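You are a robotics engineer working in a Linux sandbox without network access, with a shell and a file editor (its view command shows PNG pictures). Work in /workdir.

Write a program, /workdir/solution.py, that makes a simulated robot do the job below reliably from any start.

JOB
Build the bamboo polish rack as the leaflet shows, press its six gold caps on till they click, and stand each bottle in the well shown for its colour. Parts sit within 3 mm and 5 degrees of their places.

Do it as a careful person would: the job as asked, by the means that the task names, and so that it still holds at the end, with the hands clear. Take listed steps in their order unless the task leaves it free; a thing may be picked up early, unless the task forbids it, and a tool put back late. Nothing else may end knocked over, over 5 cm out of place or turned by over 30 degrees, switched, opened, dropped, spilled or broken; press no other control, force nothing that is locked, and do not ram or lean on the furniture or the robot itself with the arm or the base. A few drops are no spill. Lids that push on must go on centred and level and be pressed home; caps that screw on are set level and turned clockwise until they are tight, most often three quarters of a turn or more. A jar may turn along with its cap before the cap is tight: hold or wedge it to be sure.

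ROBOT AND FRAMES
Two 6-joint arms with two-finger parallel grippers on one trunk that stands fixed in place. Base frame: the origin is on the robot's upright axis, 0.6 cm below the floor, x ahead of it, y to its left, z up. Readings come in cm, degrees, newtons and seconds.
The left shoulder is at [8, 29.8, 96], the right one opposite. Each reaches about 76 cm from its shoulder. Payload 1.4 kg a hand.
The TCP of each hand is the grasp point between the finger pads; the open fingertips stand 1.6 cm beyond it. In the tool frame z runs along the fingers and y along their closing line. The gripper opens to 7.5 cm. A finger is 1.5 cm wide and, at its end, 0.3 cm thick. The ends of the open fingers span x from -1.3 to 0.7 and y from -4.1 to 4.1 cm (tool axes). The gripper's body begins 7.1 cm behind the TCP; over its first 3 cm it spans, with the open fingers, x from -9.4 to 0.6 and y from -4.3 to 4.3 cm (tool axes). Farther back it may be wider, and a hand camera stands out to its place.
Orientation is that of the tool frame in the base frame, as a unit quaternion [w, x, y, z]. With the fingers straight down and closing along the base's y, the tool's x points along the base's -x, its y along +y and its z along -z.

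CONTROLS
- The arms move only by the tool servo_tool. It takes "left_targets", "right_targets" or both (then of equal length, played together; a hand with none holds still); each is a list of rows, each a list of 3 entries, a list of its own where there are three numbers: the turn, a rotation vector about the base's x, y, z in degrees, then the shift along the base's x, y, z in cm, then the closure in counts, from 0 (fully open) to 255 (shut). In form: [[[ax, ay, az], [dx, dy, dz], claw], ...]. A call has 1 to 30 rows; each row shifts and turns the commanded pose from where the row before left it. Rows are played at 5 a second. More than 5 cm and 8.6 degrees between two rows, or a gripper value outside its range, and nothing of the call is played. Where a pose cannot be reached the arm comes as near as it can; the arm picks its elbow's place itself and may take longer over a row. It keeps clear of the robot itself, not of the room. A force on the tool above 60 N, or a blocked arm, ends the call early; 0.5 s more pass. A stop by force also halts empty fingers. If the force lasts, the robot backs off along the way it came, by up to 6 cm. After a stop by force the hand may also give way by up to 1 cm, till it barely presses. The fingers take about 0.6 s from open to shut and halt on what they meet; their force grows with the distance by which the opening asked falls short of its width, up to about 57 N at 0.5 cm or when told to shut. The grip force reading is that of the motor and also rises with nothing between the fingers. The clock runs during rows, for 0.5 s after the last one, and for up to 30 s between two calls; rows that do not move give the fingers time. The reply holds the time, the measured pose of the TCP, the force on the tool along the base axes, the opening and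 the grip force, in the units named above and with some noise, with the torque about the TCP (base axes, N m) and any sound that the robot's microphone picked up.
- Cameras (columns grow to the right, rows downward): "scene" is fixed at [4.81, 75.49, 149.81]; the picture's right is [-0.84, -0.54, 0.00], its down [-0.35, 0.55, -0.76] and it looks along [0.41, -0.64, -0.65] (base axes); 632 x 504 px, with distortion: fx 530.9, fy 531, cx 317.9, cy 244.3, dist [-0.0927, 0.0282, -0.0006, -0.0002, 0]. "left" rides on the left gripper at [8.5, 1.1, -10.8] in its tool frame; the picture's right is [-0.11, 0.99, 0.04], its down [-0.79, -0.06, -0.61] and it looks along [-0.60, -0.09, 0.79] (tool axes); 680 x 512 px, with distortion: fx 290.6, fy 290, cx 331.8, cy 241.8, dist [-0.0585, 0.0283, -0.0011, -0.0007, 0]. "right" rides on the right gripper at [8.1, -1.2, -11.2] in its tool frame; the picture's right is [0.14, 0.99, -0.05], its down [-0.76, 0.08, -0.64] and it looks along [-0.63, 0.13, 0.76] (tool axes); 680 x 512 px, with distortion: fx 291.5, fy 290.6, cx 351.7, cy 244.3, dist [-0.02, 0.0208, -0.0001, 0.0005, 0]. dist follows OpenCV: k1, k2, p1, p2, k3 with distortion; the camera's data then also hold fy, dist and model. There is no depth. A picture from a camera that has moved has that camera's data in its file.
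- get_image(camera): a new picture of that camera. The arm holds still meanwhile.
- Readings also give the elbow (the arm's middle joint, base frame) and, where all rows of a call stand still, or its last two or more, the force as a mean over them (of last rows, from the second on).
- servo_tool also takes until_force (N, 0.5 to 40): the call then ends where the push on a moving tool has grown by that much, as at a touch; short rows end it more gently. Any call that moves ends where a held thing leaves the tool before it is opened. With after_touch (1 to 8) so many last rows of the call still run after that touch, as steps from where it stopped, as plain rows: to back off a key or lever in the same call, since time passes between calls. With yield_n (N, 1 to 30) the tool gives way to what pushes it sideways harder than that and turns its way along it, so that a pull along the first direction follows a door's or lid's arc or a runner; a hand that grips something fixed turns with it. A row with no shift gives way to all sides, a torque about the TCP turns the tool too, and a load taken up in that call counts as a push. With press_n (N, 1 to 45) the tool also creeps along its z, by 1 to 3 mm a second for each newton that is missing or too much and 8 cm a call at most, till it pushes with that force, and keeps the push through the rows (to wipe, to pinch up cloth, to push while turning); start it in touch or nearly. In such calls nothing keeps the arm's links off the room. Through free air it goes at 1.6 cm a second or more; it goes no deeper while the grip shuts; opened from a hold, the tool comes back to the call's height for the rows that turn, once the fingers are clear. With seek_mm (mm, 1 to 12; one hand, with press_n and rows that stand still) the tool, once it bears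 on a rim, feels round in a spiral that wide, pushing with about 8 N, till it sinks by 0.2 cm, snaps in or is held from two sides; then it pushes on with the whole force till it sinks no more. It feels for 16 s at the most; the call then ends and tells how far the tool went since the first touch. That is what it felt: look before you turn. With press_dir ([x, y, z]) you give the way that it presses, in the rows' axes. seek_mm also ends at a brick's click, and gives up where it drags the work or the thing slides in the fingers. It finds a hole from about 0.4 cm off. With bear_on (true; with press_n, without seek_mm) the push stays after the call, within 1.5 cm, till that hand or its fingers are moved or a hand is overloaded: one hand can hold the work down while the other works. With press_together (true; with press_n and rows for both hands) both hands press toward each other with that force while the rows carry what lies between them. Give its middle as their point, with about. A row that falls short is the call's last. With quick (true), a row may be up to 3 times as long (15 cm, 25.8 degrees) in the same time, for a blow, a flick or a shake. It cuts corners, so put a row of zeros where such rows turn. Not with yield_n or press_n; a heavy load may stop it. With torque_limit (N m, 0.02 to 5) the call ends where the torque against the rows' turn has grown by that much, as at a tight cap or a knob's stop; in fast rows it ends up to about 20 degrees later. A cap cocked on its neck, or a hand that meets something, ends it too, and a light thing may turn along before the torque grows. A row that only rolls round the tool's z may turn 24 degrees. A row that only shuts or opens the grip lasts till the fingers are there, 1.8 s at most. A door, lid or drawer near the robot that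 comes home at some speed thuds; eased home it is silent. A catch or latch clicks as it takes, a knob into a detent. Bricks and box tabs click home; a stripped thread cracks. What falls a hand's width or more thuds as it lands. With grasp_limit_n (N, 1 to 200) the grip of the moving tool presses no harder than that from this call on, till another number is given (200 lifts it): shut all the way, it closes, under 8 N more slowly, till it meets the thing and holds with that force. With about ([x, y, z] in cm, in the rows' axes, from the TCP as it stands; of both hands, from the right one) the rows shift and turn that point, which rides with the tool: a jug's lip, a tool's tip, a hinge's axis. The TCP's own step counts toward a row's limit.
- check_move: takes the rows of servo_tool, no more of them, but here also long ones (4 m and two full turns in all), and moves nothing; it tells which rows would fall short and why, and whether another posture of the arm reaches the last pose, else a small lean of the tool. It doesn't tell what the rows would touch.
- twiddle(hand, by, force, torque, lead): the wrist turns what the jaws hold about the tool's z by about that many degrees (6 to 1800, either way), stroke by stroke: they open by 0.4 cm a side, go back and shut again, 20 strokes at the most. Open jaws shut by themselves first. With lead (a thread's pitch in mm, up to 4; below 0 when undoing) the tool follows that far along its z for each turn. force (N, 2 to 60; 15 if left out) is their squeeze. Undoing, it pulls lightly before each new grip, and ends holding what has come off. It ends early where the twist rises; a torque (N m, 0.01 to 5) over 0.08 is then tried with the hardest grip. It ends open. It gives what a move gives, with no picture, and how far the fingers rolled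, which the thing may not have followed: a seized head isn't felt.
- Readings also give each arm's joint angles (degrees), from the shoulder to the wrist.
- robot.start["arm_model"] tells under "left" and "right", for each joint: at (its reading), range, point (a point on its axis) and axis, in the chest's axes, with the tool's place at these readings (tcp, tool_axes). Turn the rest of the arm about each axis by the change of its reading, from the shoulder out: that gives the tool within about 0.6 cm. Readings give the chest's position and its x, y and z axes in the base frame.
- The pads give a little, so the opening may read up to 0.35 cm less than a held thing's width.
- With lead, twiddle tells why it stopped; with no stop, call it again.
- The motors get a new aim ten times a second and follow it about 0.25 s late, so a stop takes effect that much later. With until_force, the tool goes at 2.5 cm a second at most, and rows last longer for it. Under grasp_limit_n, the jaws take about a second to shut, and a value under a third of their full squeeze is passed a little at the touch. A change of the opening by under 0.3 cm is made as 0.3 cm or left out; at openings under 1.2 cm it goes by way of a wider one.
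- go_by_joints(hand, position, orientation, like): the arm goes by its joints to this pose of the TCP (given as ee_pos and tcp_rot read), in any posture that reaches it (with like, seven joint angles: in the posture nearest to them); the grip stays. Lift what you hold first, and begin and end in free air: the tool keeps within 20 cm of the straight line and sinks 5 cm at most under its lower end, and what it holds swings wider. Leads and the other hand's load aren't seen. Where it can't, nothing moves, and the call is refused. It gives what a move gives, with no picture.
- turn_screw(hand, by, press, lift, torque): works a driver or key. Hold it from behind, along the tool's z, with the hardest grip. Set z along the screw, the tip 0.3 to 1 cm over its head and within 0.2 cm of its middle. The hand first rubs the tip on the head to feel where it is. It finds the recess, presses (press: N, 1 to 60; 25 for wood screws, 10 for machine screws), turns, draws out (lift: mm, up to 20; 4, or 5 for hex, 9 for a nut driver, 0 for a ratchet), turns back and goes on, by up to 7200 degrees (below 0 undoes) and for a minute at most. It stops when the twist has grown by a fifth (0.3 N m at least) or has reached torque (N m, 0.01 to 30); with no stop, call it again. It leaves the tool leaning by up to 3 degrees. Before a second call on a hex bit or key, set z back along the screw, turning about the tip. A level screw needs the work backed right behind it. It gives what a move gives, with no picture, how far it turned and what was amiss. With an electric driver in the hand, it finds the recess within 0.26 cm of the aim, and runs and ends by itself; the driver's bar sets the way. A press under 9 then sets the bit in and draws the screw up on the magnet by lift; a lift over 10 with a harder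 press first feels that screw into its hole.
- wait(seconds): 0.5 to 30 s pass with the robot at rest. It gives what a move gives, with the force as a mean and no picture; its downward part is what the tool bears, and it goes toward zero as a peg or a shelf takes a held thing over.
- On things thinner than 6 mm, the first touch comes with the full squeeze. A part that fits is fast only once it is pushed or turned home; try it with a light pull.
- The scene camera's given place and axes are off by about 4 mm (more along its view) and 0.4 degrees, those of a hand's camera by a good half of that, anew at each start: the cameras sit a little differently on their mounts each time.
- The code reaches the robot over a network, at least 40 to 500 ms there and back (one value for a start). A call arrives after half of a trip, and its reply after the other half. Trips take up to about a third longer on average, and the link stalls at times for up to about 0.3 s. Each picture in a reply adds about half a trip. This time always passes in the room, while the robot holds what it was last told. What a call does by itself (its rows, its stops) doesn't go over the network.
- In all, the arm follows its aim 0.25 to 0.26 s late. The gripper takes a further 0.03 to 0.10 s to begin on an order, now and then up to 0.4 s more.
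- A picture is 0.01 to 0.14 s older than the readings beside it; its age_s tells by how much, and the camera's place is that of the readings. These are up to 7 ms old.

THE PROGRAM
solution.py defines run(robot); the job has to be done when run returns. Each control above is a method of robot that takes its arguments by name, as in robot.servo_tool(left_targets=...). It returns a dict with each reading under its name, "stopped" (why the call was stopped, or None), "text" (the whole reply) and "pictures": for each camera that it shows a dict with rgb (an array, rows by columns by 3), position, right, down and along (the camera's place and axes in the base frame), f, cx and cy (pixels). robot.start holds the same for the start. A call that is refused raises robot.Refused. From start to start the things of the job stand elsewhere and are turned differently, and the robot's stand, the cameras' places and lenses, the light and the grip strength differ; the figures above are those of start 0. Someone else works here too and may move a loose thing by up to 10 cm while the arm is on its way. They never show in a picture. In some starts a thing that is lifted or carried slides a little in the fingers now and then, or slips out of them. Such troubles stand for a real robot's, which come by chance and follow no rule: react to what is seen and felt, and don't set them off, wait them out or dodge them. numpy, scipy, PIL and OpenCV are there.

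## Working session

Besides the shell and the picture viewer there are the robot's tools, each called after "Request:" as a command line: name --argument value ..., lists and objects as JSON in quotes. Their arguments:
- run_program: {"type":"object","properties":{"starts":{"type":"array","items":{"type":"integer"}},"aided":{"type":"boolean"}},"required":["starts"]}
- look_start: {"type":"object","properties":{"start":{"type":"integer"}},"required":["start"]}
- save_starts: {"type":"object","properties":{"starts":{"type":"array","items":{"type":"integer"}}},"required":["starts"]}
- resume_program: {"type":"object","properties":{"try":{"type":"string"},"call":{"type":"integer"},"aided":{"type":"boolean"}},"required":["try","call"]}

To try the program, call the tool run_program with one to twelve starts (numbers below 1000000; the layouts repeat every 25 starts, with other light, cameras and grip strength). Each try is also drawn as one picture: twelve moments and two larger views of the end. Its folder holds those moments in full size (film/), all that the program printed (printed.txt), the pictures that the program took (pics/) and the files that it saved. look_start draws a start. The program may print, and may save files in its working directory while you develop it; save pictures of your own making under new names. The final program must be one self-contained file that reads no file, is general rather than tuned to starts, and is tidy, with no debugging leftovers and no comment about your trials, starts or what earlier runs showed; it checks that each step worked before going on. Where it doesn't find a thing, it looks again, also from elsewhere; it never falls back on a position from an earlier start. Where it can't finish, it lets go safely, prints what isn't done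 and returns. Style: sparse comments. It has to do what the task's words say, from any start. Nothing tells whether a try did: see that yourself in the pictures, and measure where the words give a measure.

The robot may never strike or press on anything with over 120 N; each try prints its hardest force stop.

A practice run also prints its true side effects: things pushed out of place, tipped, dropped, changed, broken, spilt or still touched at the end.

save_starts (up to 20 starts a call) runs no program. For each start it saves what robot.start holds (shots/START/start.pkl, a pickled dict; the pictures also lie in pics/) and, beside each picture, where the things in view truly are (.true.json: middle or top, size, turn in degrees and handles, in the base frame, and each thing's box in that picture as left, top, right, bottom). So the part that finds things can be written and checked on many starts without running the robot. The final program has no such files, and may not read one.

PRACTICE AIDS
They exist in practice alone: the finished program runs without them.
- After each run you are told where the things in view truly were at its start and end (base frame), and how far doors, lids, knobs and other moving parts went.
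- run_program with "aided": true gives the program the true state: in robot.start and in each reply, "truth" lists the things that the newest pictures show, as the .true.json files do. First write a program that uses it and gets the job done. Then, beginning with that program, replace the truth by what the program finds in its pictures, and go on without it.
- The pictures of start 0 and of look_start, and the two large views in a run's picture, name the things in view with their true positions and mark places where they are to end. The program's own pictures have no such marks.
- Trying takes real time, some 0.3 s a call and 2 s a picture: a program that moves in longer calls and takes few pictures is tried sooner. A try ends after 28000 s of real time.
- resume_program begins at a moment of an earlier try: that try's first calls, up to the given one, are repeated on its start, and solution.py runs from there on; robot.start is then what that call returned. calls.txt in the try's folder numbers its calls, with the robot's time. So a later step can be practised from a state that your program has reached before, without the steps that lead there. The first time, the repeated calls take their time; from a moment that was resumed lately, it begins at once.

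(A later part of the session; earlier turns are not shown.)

```bash
cd /workdir && ls && wc -l parts/*.py
```

```text
build.py
cc.py
e1.py
ed.py
ev.py
fl
lg
lib.py
lint.py
log.sh
mkcal.py
mont.py
o3.py
off.py
ov.py
parts
pics
runs
shots
solution.py
src
start0
t1.py
t10.py
t11.py
t12.py
t13.py
t14.py
t15.py
t16.py
t17.py
t18.py
t19.py
t2.py
t20.py
t21.py
t22.py
t23.py
t24.py
t25.py
t26.py
t27.py
t28.py
t29.py
t3.py
t30.py
t31.py
t32.py
t33.py
t34.py
t35.py
t36.py
t37.py
t38.py
t39.py
t4.py
t40.py
t41.py
t42.py
t43.py
t44.py
t45.py
t5.py
t50.py
t51.py
t52.py
t53.py
t54.py
t55.py
t56.py
t57.py
t58.py
t59.py
t6.py
t60.py
t61.py
t62.py
t7.py
t8.py
t9.py
tab.py
tl
v
x_cal.py
x_drop.py
x_job.py
x_press.py
x_survey.py
   217 parts/a_math.py
   134 parts/b_shapes.py
   125 parts/c_view.py
   543 parts/d_world.py
   103 parts/e_leaflet.py
   244 parts/f_arm.py
   305 parts/g_survey.py
   282 parts/h_plan.py
   104 parts/i_fit.py
   401 parts/j_job.py
    80 parts/z_dev.py
  2538 total
```

```bash
cd /workdir && cat parts/a_math.py parts/h_plan.py
```

```text
"""Builds the bamboo polish rack, clicks its caps on and fills its wells as the leaflet shows.

Units are cm, degrees and newtons. The world frame is the base frame lowered to the table top.
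"""
import collections
import contextlib
import functools
import itertools

import cv2
import numpy as np
from scipy import ndimage
from scipy.optimize import linear_sum_assignment
from scipy.spatial import cKDTree
from scipy.spatial.transform import Rotation


# ---------------------------------------------------------------- geometry

UP = np.array([0.0, 0.0, 1.0])
RAD = np.pi / 180


def rot(v):
    return cv2.Rodrigues(np.asarray(v, float) * RAD)[0]


def rotvec(R):
    return Rotation.from_matrix(R).as_rotvec() / RAD


def rx(a):
    c, s = np.cos(a * RAD), np.sin(a * RAD)
    return np.array([[1, 0, 0], [0, c, -s], [0, s, c]])


def ry(a):
    c, s = np.cos(a * RAD), np.sin(a * RAD)
    return np.array([[c, 0, s], [0, 1, 0], [-s, 0, c]])


def rz(a):
    c, s = np.cos(a * RAD), np.sin(a * RAD)
    return np.array([[c, -s, 0], [s, c, 0], [0, 0, 1]])


def pose(R=None, p=(0, 0, 0)):
    T = np.eye(4)
    if R is not None:
        T[:3, :3] = R
    T[:3, 3] = p
    return T


def shift(x, y, z):
    return pose(None, (x, y, z))


def about(R, point):
    return pose(R, point - R @ point)


def raised(T, height):
    return shift(0, 0, height) @ T


def inv(T):
    return pose(T[:3, :3].T, -T[:3, :3].T @ T[:3, 3])


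def apply(T, points):
    return np.asarray(points, float) @ T[:3, :3].T + T[:3, 3]


def apply_all(poses, points):
    return points @ poses[:, :3, :3].transpose(0, 2, 1) + poses[:, None, :3, 3]


def unit(v):
    v = np.asarray(v, float)
    return v / (np.linalg.norm(v, axis=-1, keepdims=True) + 1e-12)


def wrap(angle, period=360.0):
    return (angle + period / 2) % period - period / 2


def yaw_of(T):
    return np.arctan2(T[1, 0], T[0, 0]) / RAD


def lean_of(T):
    return np.arccos(np.clip(T[2, 2], -1, 1)) / RAD


def nudge(twist):
    """The pose for a small motion: rotation vector, then shift."""
    return pose(rot(twist[:3]), twist[3:])


def nudges(twists):
    poses = np.tile(np.eye(4), (len(twists), 1, 1))
    poses[:, :3, :3] = Rotation.from_rotvec(twists[:, :3] * RAD).as_matrix()
    poses[:, :3, 3] = twists[:, 3:]
    return poses


def twist_of(T):
    return np.r_[rotvec(T[:3, :3]), T[:3, 3]]


def adjoint(T):
    """Turns a twist in the frame T into the same motion in the frame that T is given in."""
    R, (x, y, z) = T[:3, :3], T[:3, 3]
    A = np.zeros((6, 6))
    A[:3, :3] = A[3:, 3:] = R
    A[3:, :3] = RAD * np.array([[0, -z, y], [z, 0, -x], [-y, x, 0]]) @ R
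    return A


def blend(A, B, share):
    return A @ nudge(twist_of(inv(A) @ B) * share)


def distance_to_line(points, a, b):
    along = np.clip((points - a) @ (b - a) / ((b - a) @ (b - a)), 0, 1)
    return np.linalg.norm(points - a - along[:, None] * (b - a), axis=1)


def lattice(*axes):
    return np.stack(np.meshgrid(*axes, indexing="ij"), -1).reshape(-1, len(axes)).astype(float)


# ---------------------------------------------------------------- arm kinematics

SIGN = {"left": 1.0, "right": -1.0}
UPPER_ARM, FOREARM, WRIST, HAND, HAND_OFFSET, ELBOW_BEND = 26.4, 25.23, 7.39, 16.66, 4.42, 13.76
LOW_LIMIT = np.array([-100, -40, 22, -86, -85, -115.0])
HIGH_LIMIT = np.array([100, 110, 165, 86, 85, 115.0])
BODY_BALLS = np.array([(x, side * y, z, radius) for side in (-1, 1)
                       for x, y, z, radius in [(0.2, 3.8, 0.5, 1.8), (-3, 2.3, -5.9, 5.9), (8.9, 1.2, -11.8, 1.9), (-4.4, 1, -18, 5)]])
WRIST_MOTOR, WRIST_MOTOR_RADIUS = (-7.3, 0, WRIST), 4.5


def mount_of(hand):
    return np.array([6.0, 30.0 * SIGN[hand], 96.0])


def links(hand, q):
    """Frames of upper arm, forearm, wrist, hand and tool; q is azimuth, shoulder, elbow, pitch, yaw, roll."""
    upper = pose(rz(q[0]), mount_of(hand)) @ pose(ry(q[1]), (2.0, 0, 0))
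    fore = upper @ pose(ry(q[2] - ELBOW_BEND), (0, 0, UPPER_ARM))
    wrist = fore @ pose(ry(q[3] + ELBOW_BEND), (0, 0, FOREARM))
    palm = wrist @ pose(rx(q[4]) @ rz(q[5]), (0, 0, WRIST))
    return upper, fore, wrist, palm, palm @ shift(HAND_OFFSET, 0, HAND)


def fk(hand, q):
    return links(hand, q)[-1]


def jacobian(hand, q):
    """The twist about the arm's mount that a degree of each joint gives the tool."""
    upper, fore, wrist, palm, _ = np.array(links(hand, q))[:, :3]
    axes = np.array([UP, upper[:, 1], fore[:, 1], wrist[:, 1], wrist[:, 0], palm[:, 2]])
    points = np.array([mount_of(hand), upper[:, 3], fore[:, 3], wrist[:, 3], palm[:, 3], palm[:, 3]]) - mount_of(hand)
    return np.hstack([axes, np.cross(points, axes) * RAD]).T


def ik(hand, T, measured=False):
    w = apply(T, (-HAND_OFFSET, 0, -HAND)) - mount_of(hand)
    azimuth = np.arctan2(w[1], w[0]) / RAD
    M = rz(-azimuth) @ T[:3, :3]
    pitch = np.arctan2(M[0, 2], M[2, 2]) % (2 * np.pi)
    r, z = np.hypot(w[0], w[1]) - 2.0 - WRIST * np.sin(pitch), w[2] - WRIST * np.cos(pitch)
    cosine = (r * r + z * z - UPPER_ARM ** 2 - FOREARM ** 2) / (2 * UPPER_ARM * FOREARM)
    if abs(cosine) >= 1 and not measured:
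        return None
    bend = np.arccos(np.clip(cosine, -1, 0.9999))
    shoulder = (np.arctan2(r, z) - np.arctan2(FOREARM * np.sin(bend), UPPER_ARM + FOREARM * cosine)) / RAD
    elbow = bend / RAD + ELBOW_BEND
    return np.array([azimuth, shoulder, elbow, pitch / RAD - shoulder - elbow,
                     np.arcsin(np.clip(-M[1, 2], -1, 1)) / RAD, np.arctan2(M[1, 0], M[1, 1]) / RAD])


def within_limits(q, margin=0.0):
    return q is not None and np.minimum(q - LOW_LIMIT, HIGH_LIMIT - q).min() > margin


def body_gap(q):
    """Room between the hand and the robot's trunk, its own arm and the parked one, less the controller's margins."""
    upper, fore, wrist, _, tool = links("left", q)
    points, mount = np.vstack([apply(tool, BODY_BALLS[:, :3]), apply(wrist, WRIST_MOTOR)]), mount_of("left")
    x, y, z = (points - mount).T
    trunk = np.linalg.norm(np.maximum([x - 9.8, np.abs(z + 13.9) - 3.1], 0), axis=0)
    parked = np.linalg.norm(np.maximum([x - 30, 58.5 - np.abs(y), -1 - z], 0), axis=0)
    column = distance_to_line(points, mount - 12 * UP, mount + 0.6 * UP) - 5.6
    own = distance_to_line(points, upper[:3, 3], fore[:3, 3]) - 3
    return (np.min([trunk, parked, column, own], 0) - np.r_[BODY_BALLS[:, 3], WRIST_MOTOR_RADIUS]).min()


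def gravity_load(q):
    """Torque of the arm's own weight on the shoulder, elbow, pitch and yaw joints, in kg m."""
    upper, fore, pitch, yaw = np.array([q[1], q[1] + q[2] - ELBOW_BEND, q[1] + q[2] + q[3], q[4]]) * RAD
    wrist = 0.144 * np.sin(pitch)
    elbow = wrist + 0.505 * np.sin(fore)
    return np.array([elbow + 0.845 * np.sin(upper), elbow, wrist, 0.08 * np.sin(yaw) * np.cos(pitch)])


def tool_rot(heading, tilt, roll=0.0):
    """Fingers down, then tilted so that they point toward the heading."""
    return rz(heading) @ ry(180 - tilt) @ rz(roll)


def read_pose(reply, hand):
    w, x, y, z = reply[hand + "_tcp_rot"]
    return pose(Rotation.from_quat([x, y, z, w]).as_matrix(), reply[hand + "_ee_pos"])


# ---------------------------------------------------------------- choosing how to carry a part

RELAY_COST = 3.3
RAKE_STROKE = 5.0


class Hold:
    """A way to grip a part: the tool's pose in the part's frame, with the pads' middle at the given point.
    A part may be let go askew, to tip into its rest; the landing hold then tells how the hand stands to that rest."""

    def __init__(self, R, point, width, cost, floor=0.2, precise=True, slack=1.5, landing=None):
        tips = lattice((-0.5, 0.6), (-width / 2 - 0.5, width / 2 + 0.5), [1.6 - PAD]) @ R.T
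        self.point = np.array([point[0], point[1], max(point[2], floor - tips[:, 2].min())])
        self.tool = pose(R, self.point - PAD * R[:, 2])
        self.width, self.cost, self.precise, self.landing = width, cost, precise, landing or self
        self.opening = min(width + slack, FULL_OPENING)
        corners = [lattice((-0.5, 0.6), (-self.opening / 2 - 0.3, self.opening / 2 + 0.3), [1.6]), lattice([-9.8], (-4.3, 4.3), [-5.9])]
        self.corners = apply(self.tool, np.vstack(corners))

    def lowest(self, T):
        """How low fingertips and gripper come with the part at T."""
        return (self.corners @ T[2, :3]).min() + T[2, 3]


def holds(shape, s):
    if shape is BASE:
        for end, y, tilt in itertools.product((-1, 1), (-5, -2.5, 0), (0, 10, 20, 30)):
            yield Hold(tool_rot(90, tilt), (end * 10.93 * s, y * s, 0), 1.75 * s, (tilt / 30) ** 2, 0.95 * s, slack=0.85)
    elif shape is SIDE:
        for heading, tilt in itertools.product((90, -90), range(-10, 51, 10)):
            for cost, point in enumerate([(0, 2.3, 3.7), (0, 4.6, 5.8), (0, -1, 3.4)]):
                yield Hold(tool_rot(heading, tilt), np.array(point) * s, 1.2 * s, cost / 2 + ((tilt - 15) / 25) ** 2)
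        for heading, tilt in itertools.product((0, 180), range(-60, 71, 10)):
            R, cost = tool_rot(heading, tilt), 1.5 + ((tilt - 10) / 25) ** 2
            yield Hold(R, (0, 5 * s, 0), 5 * s, cost, 5.6 * s, -20 <= tilt <= 40)
            if abs(tilt) >= 40:
                yield Hold(R, (-0.5 * np.sign(R[0, 2]), 5 * s, 0), 5 * s, cost + 4, 5.6 * s, False)
    elif shape is SHELF:
        for x, tilt in itertools.product((0, -2.5, 2.5, -5, -7.5), range(0, 41, 10)):
            for skew in (0, -6, 6) if tilt < 30 else (0,):
                cost = (x / 3) ** 2 + ((tilt - 8) / 25) ** 2 + abs(skew)
                yield Hold(rx(skew) @ tool_rot(0, tilt), (x * s, 0, 0), 4.7 * s, cost, 0.25, abs(x) < 6 and not skew)
    elif shape is CAP:
        for tilt in (-34, -20, 0, 12, 24, 34, 42, 47, 51):
            yield Hold(tool_rot(0, tilt), (0, 0, 0.75), 1.6 * s, ((tilt - 12) / 22) ** 2, 0.3, -25 < tilt < 45)
        for way in (-1, 1):
            for tilt in (57, 147):
                yield fallen_cap_hold(tool_rot(0, way * tilt), s, 6, fallen_cap_hold(tool_rot(0, way * (tilt - 24)), s, 0))
            for R in (tool_rot(0, way * 90), tool_rot(0, way * 123), rx(way * 90)):
                yield fallen_cap_hold(R, s, 10)
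    else:
        for tilt in (-120, -90, -60, -45, -20, 0, 12, 24, 36, 48, 62, 90, 120):
            yield Hold(tool_rot(0, tilt), (0, 0, 5.2 * s), 1.55 * s, ((tilt - 12) / 30) ** 2, precise=abs(tilt) < 70)


def fallen_cap_hold(R, s, cost, landing=None):
    return Hold(R, 0.7 * UP - 0.3 * R[:, 2], 1.6 * s, cost, -np.inf, False, landing=landing)


def variants(shape, T):
    """The poses in which a part looks as it does at T."""
    if shape is BASE:
        return [T]
    if not shape.period and abs(T[2, 2]) < 0.7:
        T = T @ pose(rz(np.arctan2(T[2, 1], T[2, 0]) / RAD))
    return [T @ pose(rz(turn)) for turn in range(0, 360, shape.period or 15)]


def strain(q):
    """How awkward a configuration is."""
    if not within_limits(q):
        return np.inf
    spare = np.r_[np.minimum(q - LOW_LIMIT, HIGH_LIMIT - q), body_gap(q) - 1 if q[2] + 2 * abs(q[0]) > 120 else 3]
    if spare[-1] < 0:
        return np.inf
    return 2 * (np.maximum(0, 1 - spare / (10, 10, 30, 10, 10, 10, 3)) ** 2).sum() + ((q[[0, 4, 5]] / (90, 50, 150)) ** 2).sum()


class Stop:
    """One end of a carry: an arm with a hold on the part at pose T, which it comes to from a height above."""

    def __init__(self, arm, hold, T, height, cost):
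        self.arm, self.hold, self.T, self.height, self.cost = arm, hold, T, height, cost


class Planner:
    def __init__(self, bench):
        self.bench, self.world = bench, bench.world

    def stop(self, arm, thing, hold, T, entry=None, ignore=()):
        """The best way for this arm and hold to get at the part at pose T. The entry is the motion from T to where fitting starts."""
        world, shape, best, bound = self.world, thing.shape, None, np.inf
        bottom, top = np.sort(apply(T, shape.skin * world.scale)[:, 2])[[0, -1]]
        options = [(strain(world.joints(arm.hand, U @ hold.tool)), U) for U in variants(shape, T) if hold.lowest(U) > bottom]
        for cost, U in sorted(options, key=lambda option: option[0]):
            if cost >= bound:
                break
            height = max(3.5, top + 2 - apply(U, hold.point)[2])
            moves = [shift(0, 0, h) for h in (0, 1.5, height)] + ([] if entry is None else [entry, raised(entry, 3.5)])
            way = [world.joints(arm.hand, move @ U @ hold.tool) for move in moves]
            if not all(within_limits(q, 0 if entry is None else 2) and q[2] > LOW_LIMIT[2] + 4 for q in way):
                continue
            itself = [] if shape is BASE else [(shape, U)]
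            gap = arm.clearance(way[:3], hold.opening, ignore=[thing, *ignore], extra=itself, floor=-0.6, tips=0.5).min()
            cost = max([cost] + [strain(q) for q in way[2:4]]) + 4 * max(0, 1 - gap / 0.9) ** 2
            if gap > 0.3 and cost < bound:
                best, bound = Stop(arm, hold, U, height, cost), cost
        return best

    def stops(self, thing, T, choices, entry=None, ignore=()):
        stops = [self.stop(arm, thing, hold, T, entry, ignore) for arm in self.bench.arms.values() for hold in choices]
        return sorted(filter(None, stops), key=lambda stop: stop.cost + stop.hold.cost)

    def base_move(self):
        """The way to where the arms' levers are short enough to press each cap home, and the parts that stand in it."""
        world, base, s = self.world, self.bench.base, self.world.scale
        moves = lattice(np.arange(-15, 6), np.arange(-14, 15), (-16, -8, 0, 8, 16))
        poses = np.array([shift(x, y, 0) @ base.local @ pose(rz(turn)) for x, y, turn in moves])
        pegs = apply_all(poses, lattice((-SLOT_X, SLOT_X), ROW_Y, [0]) * s)
        lever = np.min([np.linalg.norm((pegs - mount_of(hand))[..., :2], axis=2) for hand in SIGN], 0).max(1)
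        costs = (np.maximum(0, lever - 45.3) / 1.2) ** 2 + (np.maximum(0, 39 - poses[:, 0, 3]) / 2) ** 2 + 8 * poses[:, 0, 0] ** 2
        costs += 1.5 * moves.any(1) + 0.05 * np.linalg.norm(moves * (1, 1, 0.3), axis=1)
        others = [thing for thing in world.standing() if thing is not base and not thing.carrier]
        feet = [apply(thing.local, thing.shape.skin * s) * (1, 1, 0) + 0.8 * UP for thing in others]
        rim = loop(oblong(11.8, 9))[:, :3] * s
        best, bound = ([], []), costs[~moves.any(1)][0]
        for k in np.argsort(costs):
            if costs[k] >= bound:
                break
            way = [blend(base.local, poses[k], share) for share in (0.25, 0.5, 0.75, 1)]
            gaps = np.min([BASE.distance(apply(inv(T), np.vstack(feet)) / s) * s for T in way], 0)
            gaps = np.minimum.reduceat(gaps, np.cumsum([0] + [len(points) for points in feet[:-1]]))
            blocking = [thing for thing, gap in zip(others, gaps) if gap < (3 if thing.in_holder else 1.6)]
            overhang = np.maximum(0, 0.5 - self.bench.room_at(apply_all(np.array(way), rim).reshape(-1, 3)))
            cost = costs[k] + sum({SIDE: 100, SHELF: 4}.get(thing.shape, 1.0) for thing in blocking) + 0.3 * (overhang ** 2).sum()
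            if cost < bound:
                best, bound = (way, blocking), cost
        note("base move", base.local[:2, 3], yaw_of(base.local), [(T[:2, 3], yaw_of(T)) for T in best[0][-1:]], [t.shape.name for t in best[1]], bound)  # dev
        return best

    def base_grip(self, way):
        """A hold on the base's rim with which one arm can drag it all the way."""
        base, options = self.bench.base, []
        for first in self.stops(base, base.local, list(holds(BASE, self.world.scale))):
            stops = [first] + [self.stop(first.arm, base, first.hold, T) for T in way]
            if all(stops):
                options.append((first.hold.cost + first.cost + max(stop.cost for stop in stops), first))
        if not options:
            raise Trouble("the base can't be reached")
        return min(options, key=lambda option: option[0])[1]

    def presser(self, cap):
        """The hand with the shorter lever over a cap, and how to turn it."""
        top = self.world.top_of(cap)
        arm = self.bench.nearest_arm(top)
        hand, offset, options = arm.hand, top - mount_of(arm.hand), []
        for roll in range(-105, 106, 15):
            R = tool_rot(np.arctan2(offset[1], offset[0]) / RAD, 0, roll)
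            way = [self.world.joints(hand, pose(R, top + UP * height - R @ FINGERTIPS)) for height in (0, 2.5)]
            cost = max(map(strain, way))
            if cost < np.inf and arm.clearance(way, 0.5, ignore=[cap]).min() > 0.5:
                options.append((cost, R))
        if not options:
            raise Trouble("a cap is too far away to be pressed")
        return hand, min(options, key=lambda option: option[0])[1]

    def obstacle(self, thing):
        """A loose part that can be moved and keeps the hand from the best grip on a thing."""
        T, s = self.world.place_of(thing), self.world.scale
        loose = [other for other in self.world.standing() if other not in (thing, self.bench.base) and not other.carrier]
        for stop in self.best_few(self.stops(thing, T, list(holds(thing.shape, s)), ignore=loose), 1):
            for other in loose:
                in_the_way = not self.stop(stop.arm, thing, stop.hold, T, ignore=set(loose) - {other})
                if in_the_way and self.stops(other, other.local, list(holds(other.shape, s))):
                    return other
        return None

    def rake(self, thing):
        """How to lay the shut fingers on a part that no grip gets at: arm, turn of the tool, finger point, stroke."""
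        world, top, is_cap = self.world, self.world.top_of(thing), thing.shape is CAP
        arm = self.bench.nearest_arm(top)
        offset, options = (top - mount_of(arm.hand)) * (1, 1, 0), []
        strokes = np.array([rz(turn) @ unit(offset) * -RAKE_STROKE for turn in ((0,) if is_cap else range(0, 360, 30))])
        room = np.min([self.room_for(thing, np.array([shift(*share * stroke) @ world.place_of(thing) for stroke in strokes])) / share
                       for share in (0.3, 1)], 0)
        stroke = strokes[np.argmin(np.abs(np.linalg.norm(offset + strokes, axis=1) - 38) ** 2 / 80 - np.minimum(room, 4))]
        for tilt, roll, tip in itertools.product(range(0, 72, 2), *(((-90, 90), (0, 0.3, 0.55)) if is_cap else ([0], [0]))):
            R = tool_rot(np.arctan2(offset[1], offset[0]) / RAD, tilt, roll)
            touch = np.array([-0.1, -0.45 * np.sign(R[2, 1]), 0.7 + tip] if roll else [0.6, 0, 1.6])
            way = [world.joints(arm.hand, pose(R, top + step - R @ touch)) for step in (3 * UP, 0, stroke)]
            if all(within_limits(q, -2) for q in way) and arm.clearance(way, 0, ignore=[thing], tips=0.5).min() > 0.3:
                options.append((min(5, max(map(strain, way))) + ((tilt - (62 if roll else 30)) / 12) ** 2 + 3 * tip, R, touch))
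        if not options or thing.carrier or thing.in_holder:
            raise Trouble(f"a {thing.shape.name} can't be reached")
        return arm, *min(options, key=lambda option: option[0])[1:], stroke

    def room_for(self, thing, poses, kept_free=()):
        """For each pose, the gap between a part's footprint and all else on the table."""
        skin, s = thing.shape.skin, self.world.scale
        points = apply_all(poses, skin[::1 + len(skin) // 40] * s).reshape(-1, 3) * (1, 1, 0) + 0.6 * UP
        room = self.bench.room_at(points) - 1
        for other in self.world.standing():
            if other is not thing and not other.carrier:
                room = np.minimum(room, other.shape.distance(apply(inv(other.local), points) / s) * s)
        for T in kept_free:
            room = np.minimum(room, BASE.distance(apply(inv(T), points) / s) * s - 2)
        return room.reshape(len(poses), -1).min(1)

    def free_poses(self, thing, rest, origin, kept_free):
        """Poses on the table or the bare base where a part can be put down, each with a cost for being cramped or far off."""
        shape, s = thing.shape, self.world.scale
        rest = pose(rest[:3, :3], rest[:3, 3] * s)
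        period = shape.period if abs(rest[2, 2]) > 0.9 else 360
        poses = np.array([shift(*spot) @ pose(rz(yaw)) @ rest for spot in spots_in((22, 62, -36, 42), 2.0)
                          for yaw in range(0, period or 1, 30)])
        found = [(T, max(0, 4 - gap) / 3 + np.linalg.norm(T[:3, 3] - origin) / 30)
                 for T, gap in zip(poses, self.room_for(thing, poses, kept_free)) if gap > 1.2]
        if shape is SIDE and not kept_free:
            found += [(self.bench.base.local @ pose(rz(yaw), (x, 0, BASE_TOP * s)) @ rest, 1.0)
                      for x in (-2, 2) for yaw in (-30, 0, 30, 150, 180, 210)]
        return found

    def relay(self, thing, firsts, lasts, rest, bound, kept_free=()):
        """The cheapest place to put a part down between one of the first holds and one of the last."""
        world, options = self.world, []
        poses = self.free_poses(thing, rest, firsts[0].T[:3, 3], kept_free)
        poses = [poses[k] for k in np.random.default_rng(0).permutation(len(poses))[:600 if thing.shape.period else 120]] + poses[-12:]

        def rough(holders, T):
            ways = variants(thing.shape, T)[::1 if thing.shape.period else 3]
            costs = [(stop.cost + stop.hold.cost + strain(world.joints(stop.arm.hand, U @ hold.tool)), (stop, hold))
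                     for stop, hold in holders for U in ways if hold.lowest(U) > 0]
            return min(costs, key=lambda option: option[0], default=(np.inf if holders else 0, None))

        for T, cramped in poses:
            cost, first = rough([(stop, stop.hold.landing) for stop in firsts], T)
            further, last = rough([(stop, stop.hold) for stop in lasts], T)
            options.append((cost + further + cramped, cramped, T, first, last))
        best = None
        for cost, cramped, T, *holders in sorted(options, key=lambda option: option[0])[:60]:
            if cost >= bound:
                break
            ends = [(stop, self.stop(stop.arm, thing, hold, T)) for stop, hold in filter(None, holders)]
            if all(there for _, there in ends):
                cost = cramped + sum(stop.cost + stop.hold.cost + there.cost for stop, there in ends)
                if cost < bound:
                    best, bound = ends[0], cost
        return best

    def best_few(self, stops, count):
        return [stop for arm in self.bench.arms.values() for stop in [stop for stop in stops if stop.arm is arm][:count]]

    def aside(self, thing, firsts=None, kept_free=()):
        """Where to pick a part and where to put it down, leaving room for the base at each pose that is kept free."""
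        shape, choices = thing.shape, list(holds(thing.shape, self.world.scale))
        firsts = firsts or self.stops(thing, self.world.place_of(thing), choices)
        righting = [Stop(arm, hold, None, 0, 0) for arm in self.bench.arms.values() for hold in choices
                    if not shape.period and 115 < lean_of(hold.tool) < 125]
        for rest, lasts in ((pose(), []), (shape.rests[-1], righting)):
            relay = self.relay(thing, self.best_few(firsts, 4), lasts, rest, np.inf, kept_free) if firsts else None
            if relay:
                return relay
        raise Trouble(f"there is no way to move a {thing.shape.name}")

    def carry(self, thing, seat):
        """The next carry toward the seat: where to pick (None out of reach), where to put, and whether that is the seat."""
        choices = list(holds(thing.shape, self.world.scale))
        firsts = self.stops(thing, self.world.place_of(thing), choices)
        lasts = self.stops(thing, seat, [hold for hold in choices if hold.precise], entry_motion(thing.shape, seat, self.world.scale))
        if not firsts:
            return None, None, False
        if not lasts:
            raise Trouble(f"the place of a {thing.shape.name} can't be reached")
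        direct = [(a.cost + a.hold.cost + 1.5 * b.cost, a, b) for a in firsts for b in lasts if (a.arm, a.hold) == (b.arm, b.hold)]
        cost, pick, put = min(direct, key=lambda option: option[0], default=(np.inf, None, None))
        if cost > RELAY_COST + 1:
            relay = self.relay(thing, self.best_few(firsts, 4), self.best_few(lasts, 2), pose(), cost - RELAY_COST)
            if relay or not pick:
                return *(relay or self.aside(thing, firsts)), False
        return pick, put, True
```

```bash
cd /workdir && cat parts/j_job.py
```

```text
# ---------------------------------------------------------------- the job

BASE_DRAG = 2.5
TRIES = 8
FRAME = [(SIDE, end) for end in (1, -1)] + [(SHELF, row) for row in range(3)]
PEGS = [(CAP, row, end) for row in (2, 1, 0) for end in (-1, 1)]
WELLS = [(BOTTLE, row, column) for row in (2, 1, 0) for column in (2, 1, 0)]


def between_pads(shape, local, point):
    """A part's pose in the tool once the closing fingers have centred and aligned it."""
    across = local[1, :3]
    if shape.period or abs(across[2]) > 0.7:
        across = np.sign(across) * (np.abs(across) == np.abs(across).max())
    else:
        across = unit(across * (1, 1, 0))
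    grip = apply(local, point)
    turn = np.cross(local[:3, :3] @ across, (0, 1, 0)) / RAD
    return shift(0, -grip[1], 0) @ about(rot(turn * (np.linalg.norm(turn) < (4 if shape is CAP else 20))), grip) @ local


class Job:
    def __init__(self, robot):
        self.bench = Bench(robot)
        self.world, self.planner = self.bench.world, Planner(self.bench)
        self.bottles, self.built, self.done, self.silent = [], {}, set(), collections.Counter()

    def peg(self, end, row, height):
        """A point on a peg's axis, at a height above its step."""
        return apply(self.world.place_of(self.built[SIDE, end]), np.array([0, ROW_Y[row], STEP_TOP[row] + height]) * self.world.scale)

    def seat(self, place):
        """The pose that a part has to take, going by the parts that are already there."""
        shape, *index = place
        base, s = self.bench.base.local, self.world.scale
        if shape is SIDE:
            return base @ shift(index[0] * SLOT_X * s, 0, SLOT_FLOOR * s)
        if shape is SHELF:
            a, b = (self.peg(end, index[0], PEG_HEIGHT) for end in (-1, 1))
            return pose(rz(np.arctan2(*(b - a)[1::-1]) / RAD), (a + b) / 2 - UP * PEG_HEIGHT * s)
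        if shape is CAP:
            return pose(base[:3, :3], self.peg(index[1], index[0], PEG_HEIGHT) - UP * (PEG_HEIGHT - SHELF_TOP) * s)
        return self.world.place_of(self.built[SHELF, index[0]]) @ shift(WELL_X[index[1]] * s, 0, WELL_FLOOR * s)

    def confirm(self, thing, arm):
        """Makes sure, just before the hand comes down, that nothing has been moved."""
        expected = self.world.middle_of(thing)
        arm.look()
        note("  before grip", thing.fit, np.linalg.norm(self.world.middle_of(thing) - expected))  # dev
        if thing.just_found:
            thing.lost |= thing.fits_worse(0.55, 0.3)
        else:
            thing.lost |= thing.fits_worse(0.8, 0.55) or np.linalg.norm(self.world.middle_of(thing) - expected) > 1
        if any(other.lost and not other.missed for other in self.world.things):
            raise Trouble("a part isn't where it was")

    def grasp(self, thing, stop):
        arm, hold, world = self.bench.use(stop.arm.hand), stop.hold, self.world
        world.reframe(thing, inv(world.place_of(thing)) @ stop.T)
        arm.open_on_the_way(hold.opening)
        arm.travel(arm.joints(raised(stop.T @ hold.tool, stop.height)))
        self.confirm(thing, arm)
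        if thing.shape is BASE:
            arm.slide(raised(thing.local @ hold.tool, 1.3))
            arm.look()
            arm.slide(raised(thing.local @ hold.tool, 1.0))
            arm.trim(0.1)
        arm.slide(world.place_of(thing) @ hold.tool)
        arm.trim(0.12)
        arm.grip(0)
        note("  grip", arm.width, hold.width, arm.reply[arm.hand + "_grasp_force"])  # dev
        if abs(arm.width - hold.width) > 0.4:
            arm.grip(max(hold.opening, arm.width + 1))
            thing.lost = True
            raise Trouble(f"the {thing.shape.name} wasn't gripped")

    def pick(self, thing, stop):
        arm, world = stop.arm, self.world
        self.grasp(thing, stop)
        world.hand_over(thing, arm.hand, arm.hand, arm.q)
        world.constrain(thing, between_pads(thing.shape, thing.local, stop.hold.point), (0, 1, 0, 1, 0, 1),
                        (0.4, 1.0, 0.4, 0.05, 0.04, 0.05), PAD * UP)
        arm.held, arm.hold, arm.picked_at, thing.just_found = thing, stop.hold, arm.q, False
        arm.lift(3.5, learn=0.7)
        arm.look()

    def inspect(self, arm):
        """Looks how the held part sits in the fingers, over the bare spot that it came from."""
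        arm.lift(2, learn=0)
        arm.travel(arm.lifted(arm.picked_at, 6))
        self.world.loosen(arm.held, after_slide(arm.held.shape), PAD * UP)
        arm.look()

    def release(self, arm, carrier, height):
        thing, arm.held = arm.held, None
        self.world.hand_over(thing, carrier, arm.hand, arm.q)
        self.world.loosen(thing, np.array([1, 1, 0.5, 0.06, 0.06, 0.08]))
        arm.grip(arm.hold.opening)
        arm.lift(height)
        arm.look()

    def put_down(self, stop):
        arm, thing = stop.arm, stop.arm.held
        T = stop.T @ stop.hold.tool @ inv(arm.hold.tool)
        fitting = Fitting(arm, shift(*T[:3, 3]), T, np.zeros(3), (0, 0, 0), (0, 0, 3))
        arm.travel(arm.joints(fitting.tool()))
        arm.look()
        fitting.then(3, offset=(0, 0, 0.5)).then(3, offset=(0, 0, 0)).then(1, force=(0, 0, -1)).go()
        thing.lost = stop.hold is not arm.hold or lean_of(T) > 45
        self.release(arm, None, stop.height)

    def insert(self, thing, place, stop):
        arm, s = stop.arm, self.world.scale
        entry, fit = FITS[thing.shape]
        pivot, turn, offset = entry(s)
        way = pose(rz(round(yaw_of(inv(self.seat(place)) @ stop.T) / 15) * 15))

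        def poised(height):
            seat = self.seat(place)
            return Fitting(arm, seat, seat @ way, pivot, turn, offset + UP * height)

        def still_held_as(known):
            arm.look()
            ends = thing.shape.skin * s * (1 if thing.shape.period else UP)
            note("  slid", np.linalg.norm(apply(known, ends) - apply(thing.local, ends), axis=1).max())  # dev
            return np.linalg.norm(apply(known, ends) - apply(thing.local, ends), axis=1).max() < 0.4 and not thing.fits_worse(0.5, 0.3)

        def go_in(wary):
            known = thing.local
            arm.travel(arm.joints(poised(3.5).tool()))
            for height in (0.9, 0.6):
                if not still_held_as(known) and wary:
                    return False
                self.check_base()
                fitting = poised(height)
                arm.slide(fitting.tool())
            arm.trim(0.1)
            keep("fit", self, place, stop, fitting)  # dev
            self.world.loosen(self.bench.base, on_table(0.15, 0.6))
            return fit(fitting, s)

        clicks = arm.clicks
        for wary in (True, True, False):
            if go_in(wary):
                break
            note("MISFIT", thing.shape.name)  # dev
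            self.inspect(arm)
        else:
            raise Trouble(f"the {thing.shape.name} wouldn't go in")
        self.world.reframe(thing, inv(way))
        self.release(arm, self.bench.base, stop.height)
        self.built[place] = thing
        if not self.sits(place):
            self.world.loosen(thing, np.array([3, 3, 1, 0.2, 0.2, 0.2]))
            self.verify([place], arm)
        if thing.shape is CAP and arm.clicks > clicks:
            self.done.add((self.press, place))

    def verify(self, places, arm):
        """Looks from more and more sides till each of these parts has been seen in its place."""
        target = np.mean([self.world.middle_of(self.built[place]) for place in places], 0)
        arm.open_on_the_way(FULL_OPENING)
        try:
            for way in SEARCH_LOOKS:
                if places and arm.look_at(target, [way]):
                    places = [place for place in places if not self.sits(place)]
        finally:
            for thing in map(self.built.pop, places):
                thing.lost = thing.fit is None or thing.fits_worse(0.6, 0.4)
        if places:
            raise Trouble(f"a {places[0][0].name} doesn't sit in its place")

    def move_aside(self, thing, kept_free):
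        pick, put = self.planner.aside(thing, kept_free=kept_free)
        note("ASIDE", thing.shape.name, pick.arm.hand, pick.T[:2, 3], put.T[:2, 3])  # dev
        self.pick(thing, pick)
        self.put_down(put)

    def make_room(self, thing):
        """Deals with a part that no grip gets at. The margin kept from the wall shrinks for a part that lies in it."""
        obstacle = self.planner.obstacle(thing)
        if obstacle:
            self.move_aside(obstacle, [shift(*self.world.middle_of(thing)[:2], 0)])
        elif self.world.middle_of(thing)[1] < self.world.right_limit + 4:
            self.world.right_limit -= 0.8
        else:
            self.rake(thing)

    def rake(self, thing):
        """Draws a part nearer or into the open with the shut fingers."""
        def fingers(offset):
            return pose(R, self.world.top_of(thing) + offset - R @ touch)

        arm, R, touch, stroke = self.planner.rake(thing)
        note("RAKE", thing.shape.name, self.world.top_of(thing), 180 - lean_of(R), touch)  # dev
        self.bench.use(arm.hand).open_on_the_way(3)
        arm.travel(arm.joints(fingers(3 * UP)))
        self.confirm(thing, arm)
        arm.grip(0)
        arm.slide(fingers(0.6 * UP))
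        arm.look()
        arm.slide(fingers(0.4 * UP))
        arm.trim(0.1)
        path = [arm.joints(fingers(share * stroke)) for share in np.r_[0, 0, 0, np.linspace(0, 1, 14), 1, 1]]
        force = (0.1 * stroke - UP) * (0.7 if thing.shape is CAP else 2)
        thing.lost = True
        arm.play(path, [arm.push_for(q, force * (min(1, k / 8), min(1, k / 8), min(1, k / 2)), touch) for k, q in enumerate(path)])
        thing.local = shift(*stroke) @ thing.local
        arm.lift(4, learn=0)
        self.bench.find_again(thing)

    def check_base(self):
        base = self.bench.base
        if base.lost or base.fits_worse(0.3, 0) and all(thing.fit is None or thing.fits_worse(0.4, 0.4) for thing in self.built.values()):
            base.lost = True
            raise Trouble("the base isn't where it was")

    def sits(self, place):
        """Whether the last picture shows the part in its place."""
        thing = self.built[place]
        off = inv(self.seat(place)) @ self.world.place_of(thing)
        note("  seated", twist_of(off), thing.fit)  # dev
        seen = thing.fit is not None and not thing.fits_worse(0.6, 0.4)
        return seen and np.linalg.norm(off[:2, 3]) < 0.35 and abs(off[2, 3]) < 0.5 and lean_of(off) < (3 if thing.shape.period else 6)

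    def fetch_base(self):
        """Clears a way and drags the bare base by its rim to within a short reach."""
        world, base = self.world, self.bench.base
        for _ in range(3):
            way, blocking = self.planner.base_move()
            if not way:
                break
            for thing in sorted(blocking, key=lambda thing: -thing.shape.skin[:, 2].max()):
                self.move_aside(thing, way)
            keep("step", self)  # dev
            stop = self.planner.base_grip(way)
            arm = stop.arm
            self.grasp(base, stop)
            start, in_hand = base.local, inv(arm.tool()) @ base.local
            step = (way[-1] - start)[:3, 3]
            shares = (1 - np.cos(np.linspace(0, np.pi, 8 + int(np.linalg.norm(step))))) / 2
            path = [arm.joints(blend(start, way[-1], share) @ inv(in_hand)) for share in shares]
            base.lost = True
            arm.play(path, [arm.push_for(q, BASE_DRAG * unit(step), in_hand[:3, 3]) for q in path])
            arm.play([arm.q] * 3)
            world.put(base, None, level(arm.tool() @ in_hand, 0), on_table(0.5, 3))
            arm.grip(stop.hold.opening)
            arm.lift(4)
            arm.open_on_the_way(FULL_OPENING)
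            arm.look_at(base.local[:3, 3], SEARCH_LOOKS[:2])
            note("dragged", arm.hand, base.local[:2, 3], yaw_of(base.local), base.fit)  # dev

    def press(self, place):
        """Presses a cap from straight above, ever harder, till it clicks. Pressed off centre, it cocks and needs another try."""
        def fingers(height):
            return pose(R, self.world.top_of(cap) + UP * height - R @ (FINGERTIPS + (0, aside, 0)))

        def bear(forces):
            arm.play([q] * len(forces), [arm.push_for(q, -1.12 * force * UP, FINGERTIPS) for force in forces])

        cap = self.built[place]
        hand, R = self.planner.presser(cap)
        arm = self.bench.use(hand)
        for aside in (0, 0.17, -0.17):
            arm.open_on_the_way(4)
            arm.travel(arm.joints(fingers(2)))
            arm.look()
            arm.grip(0)
            arm.slide(fingers(0.4))
            arm.trim(0.08)
            arm.slide(fingers(0), learn=0)
            q, clicks = arm.aim, arm.clicks
            # The jolt of a stiff cap going home may stop the arm.
            with contextlib.suppress(Trouble):
                bear([1, 4, 9, 14])
                for force in (20, 26, 31, 35, 39, 43, 46, 49, 52):
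                    bear([force] * 2)
                    if arm.clicks > clicks or arm.overdrive() > 14.6 or np.linalg.norm(arm.reply[hand + "_force"]) > 49:
                        break
                note("  press", hand, aside, force, arm.reply[hand + "_force"], arm.overdrive(), arm.clicks > clicks)  # dev
                bear(np.linspace(force, 0, 8))
            if arm.clicks > clicks:
                self.done.add((self.press, place))
                del self.silent[place]
                return arm.lift(2, learn=0)
            arm.lift(2, learn=0)
        self.verify([place], arm)
        self.silent[place] += 1
        if self.silent[place] < 3:
            raise Trouble("a cap didn't click")

    def install(self, place):
        shape, *index = place
        if shape is BOTTLE:
            thing = self.bottles[3 * (2 - index[0]) + index[1]]
        else:
            thing = min(self.loose(shape), key=self.remoteness)
        for _ in range(7):
            if thing.lost:
                self.bench.find_again(thing)
            pick, put, final = self.planner.carry(thing, self.seat(place))
            if not pick:
                self.make_room(thing)
                continue
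            note("CARRY", shape.name, self.world.things.index(thing), index, pick.arm.hand, "tilt", round(180 - lean_of(pick.hold.tool)), pick.hold.point, pick.cost, put.cost, final)  # dev
            self.pick(thing, pick)
            if final:
                return self.insert(thing, place, put)
            self.put_down(put)
        raise Trouble(f"a {shape.name} couldn't be brought to its place")

    def remoteness(self, thing):
        """Low for the parts to take first: those on the rack, then the near ones."""
        middle = self.world.middle_of(thing)
        return np.linalg.norm(middle - mount_of(self.bench.nearest_arm(middle).hand)) + 200 * thing.lost - 100 * self.lies_on_rack(thing)

    def lies_on_rack(self, thing):
        points = apply(inv(self.bench.base.local) @ self.world.place_of(thing), thing.shape.skin * self.world.scale)
        return BASE.distance(points / self.world.scale * (1, 1, 0)).min() <= 0

    def loose(self, shape):
        return [thing for thing in self.world.all(shape) if thing not in self.built.values()]

    def free_hands(self):
        """After a trouble: backs off, and puts down whatever is still in the fingers."""
        for arm in self.bench.arms.values():
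            if arm.held:
                arm.pause()
            if arm.held and arm.width < arm.hold.width - 0.6:
                self.world.hand_over(arm.held, None, arm.hand, arm.q)
                arm.held.lost, arm.held = True, None
            if arm.tool()[2, 3] < 18:
                arm.glide([arm.lifted(arm.q, height) for height in (1.5, 3)], 0.5, 0)
            if arm.held:
                thing = arm.held
                self.put_down(self.planner.aside(thing, [Stop(arm, arm.hold, arm.tool(), 0, 0)])[1])
                thing.lost = True

    def survey(self):
        self.bottles = self.bench.survey()

    def check_bottles(self):
        self.verify(WELLS, self.bench.use(self.bench.nearest_arm(self.bench.base.local[:3, 3]).hand))

    def withdraw(self):
        for arm in self.bench.arms.values():
            arm.park()

    def pending(self):
        """The steps that are still to do, in the leaflet's order."""
        steps = [(self.survey,), (self.fetch_base,)]
        steps += [(self.install, place) for place in FRAME + PEGS]
        steps += [(self.press, (CAP, row, end)) for end in (1, -1) for row in range(3)]
        steps += [(self.install, place) for place in WELLS] + [(self.check_bottles,), (self.withdraw,)]
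        return [step for step in steps if not (step[-1] in self.built if step[0] == self.install else step in self.done)]

    def build(self):
        troubles, troubled = collections.Counter(), False
        while self.pending():
            action, *arguments = step = self.pending()[0]
            if DEV.get("stop") == len(self.built) and self.bottles: return  # dev
            try:
                if troubled:
                    self.free_hands()
                keep("step", self)  # dev
                if self.bottles:
                    self.bench.find_lost()
                action(*arguments)
                self.done.add(step)
                troubled = False
            except Trouble as trouble:
                note("TROUBLE", trouble)  # dev
                print(f"Trying again: {trouble}.")
                troubles[step] += 1
                troubled = True
                if troubles[step] == TRIES:
                    raise

    def let_go(self):
        """Leaves the table safely, as far as that can be done."""
        for action in (self.free_hands, self.free_hands, self.withdraw):
            with contextlib.suppress(Trouble):
                action()

    def report(self):
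        for action, *places in self.pending():
            print("Not done:", action.__name__.replace("_", " "), *[f"{shape.name} {index}" for shape, *index in places])
        for _, *index in self.silent:
            print(f"Not confirmed: no click was heard from cap {index}")


def run(robot):
    job = Job(robot)
    try:
        job.build()
    except Trouble as trouble:
        print(f"Giving up: {trouble}.")
        job.let_go()
    job.report()
```

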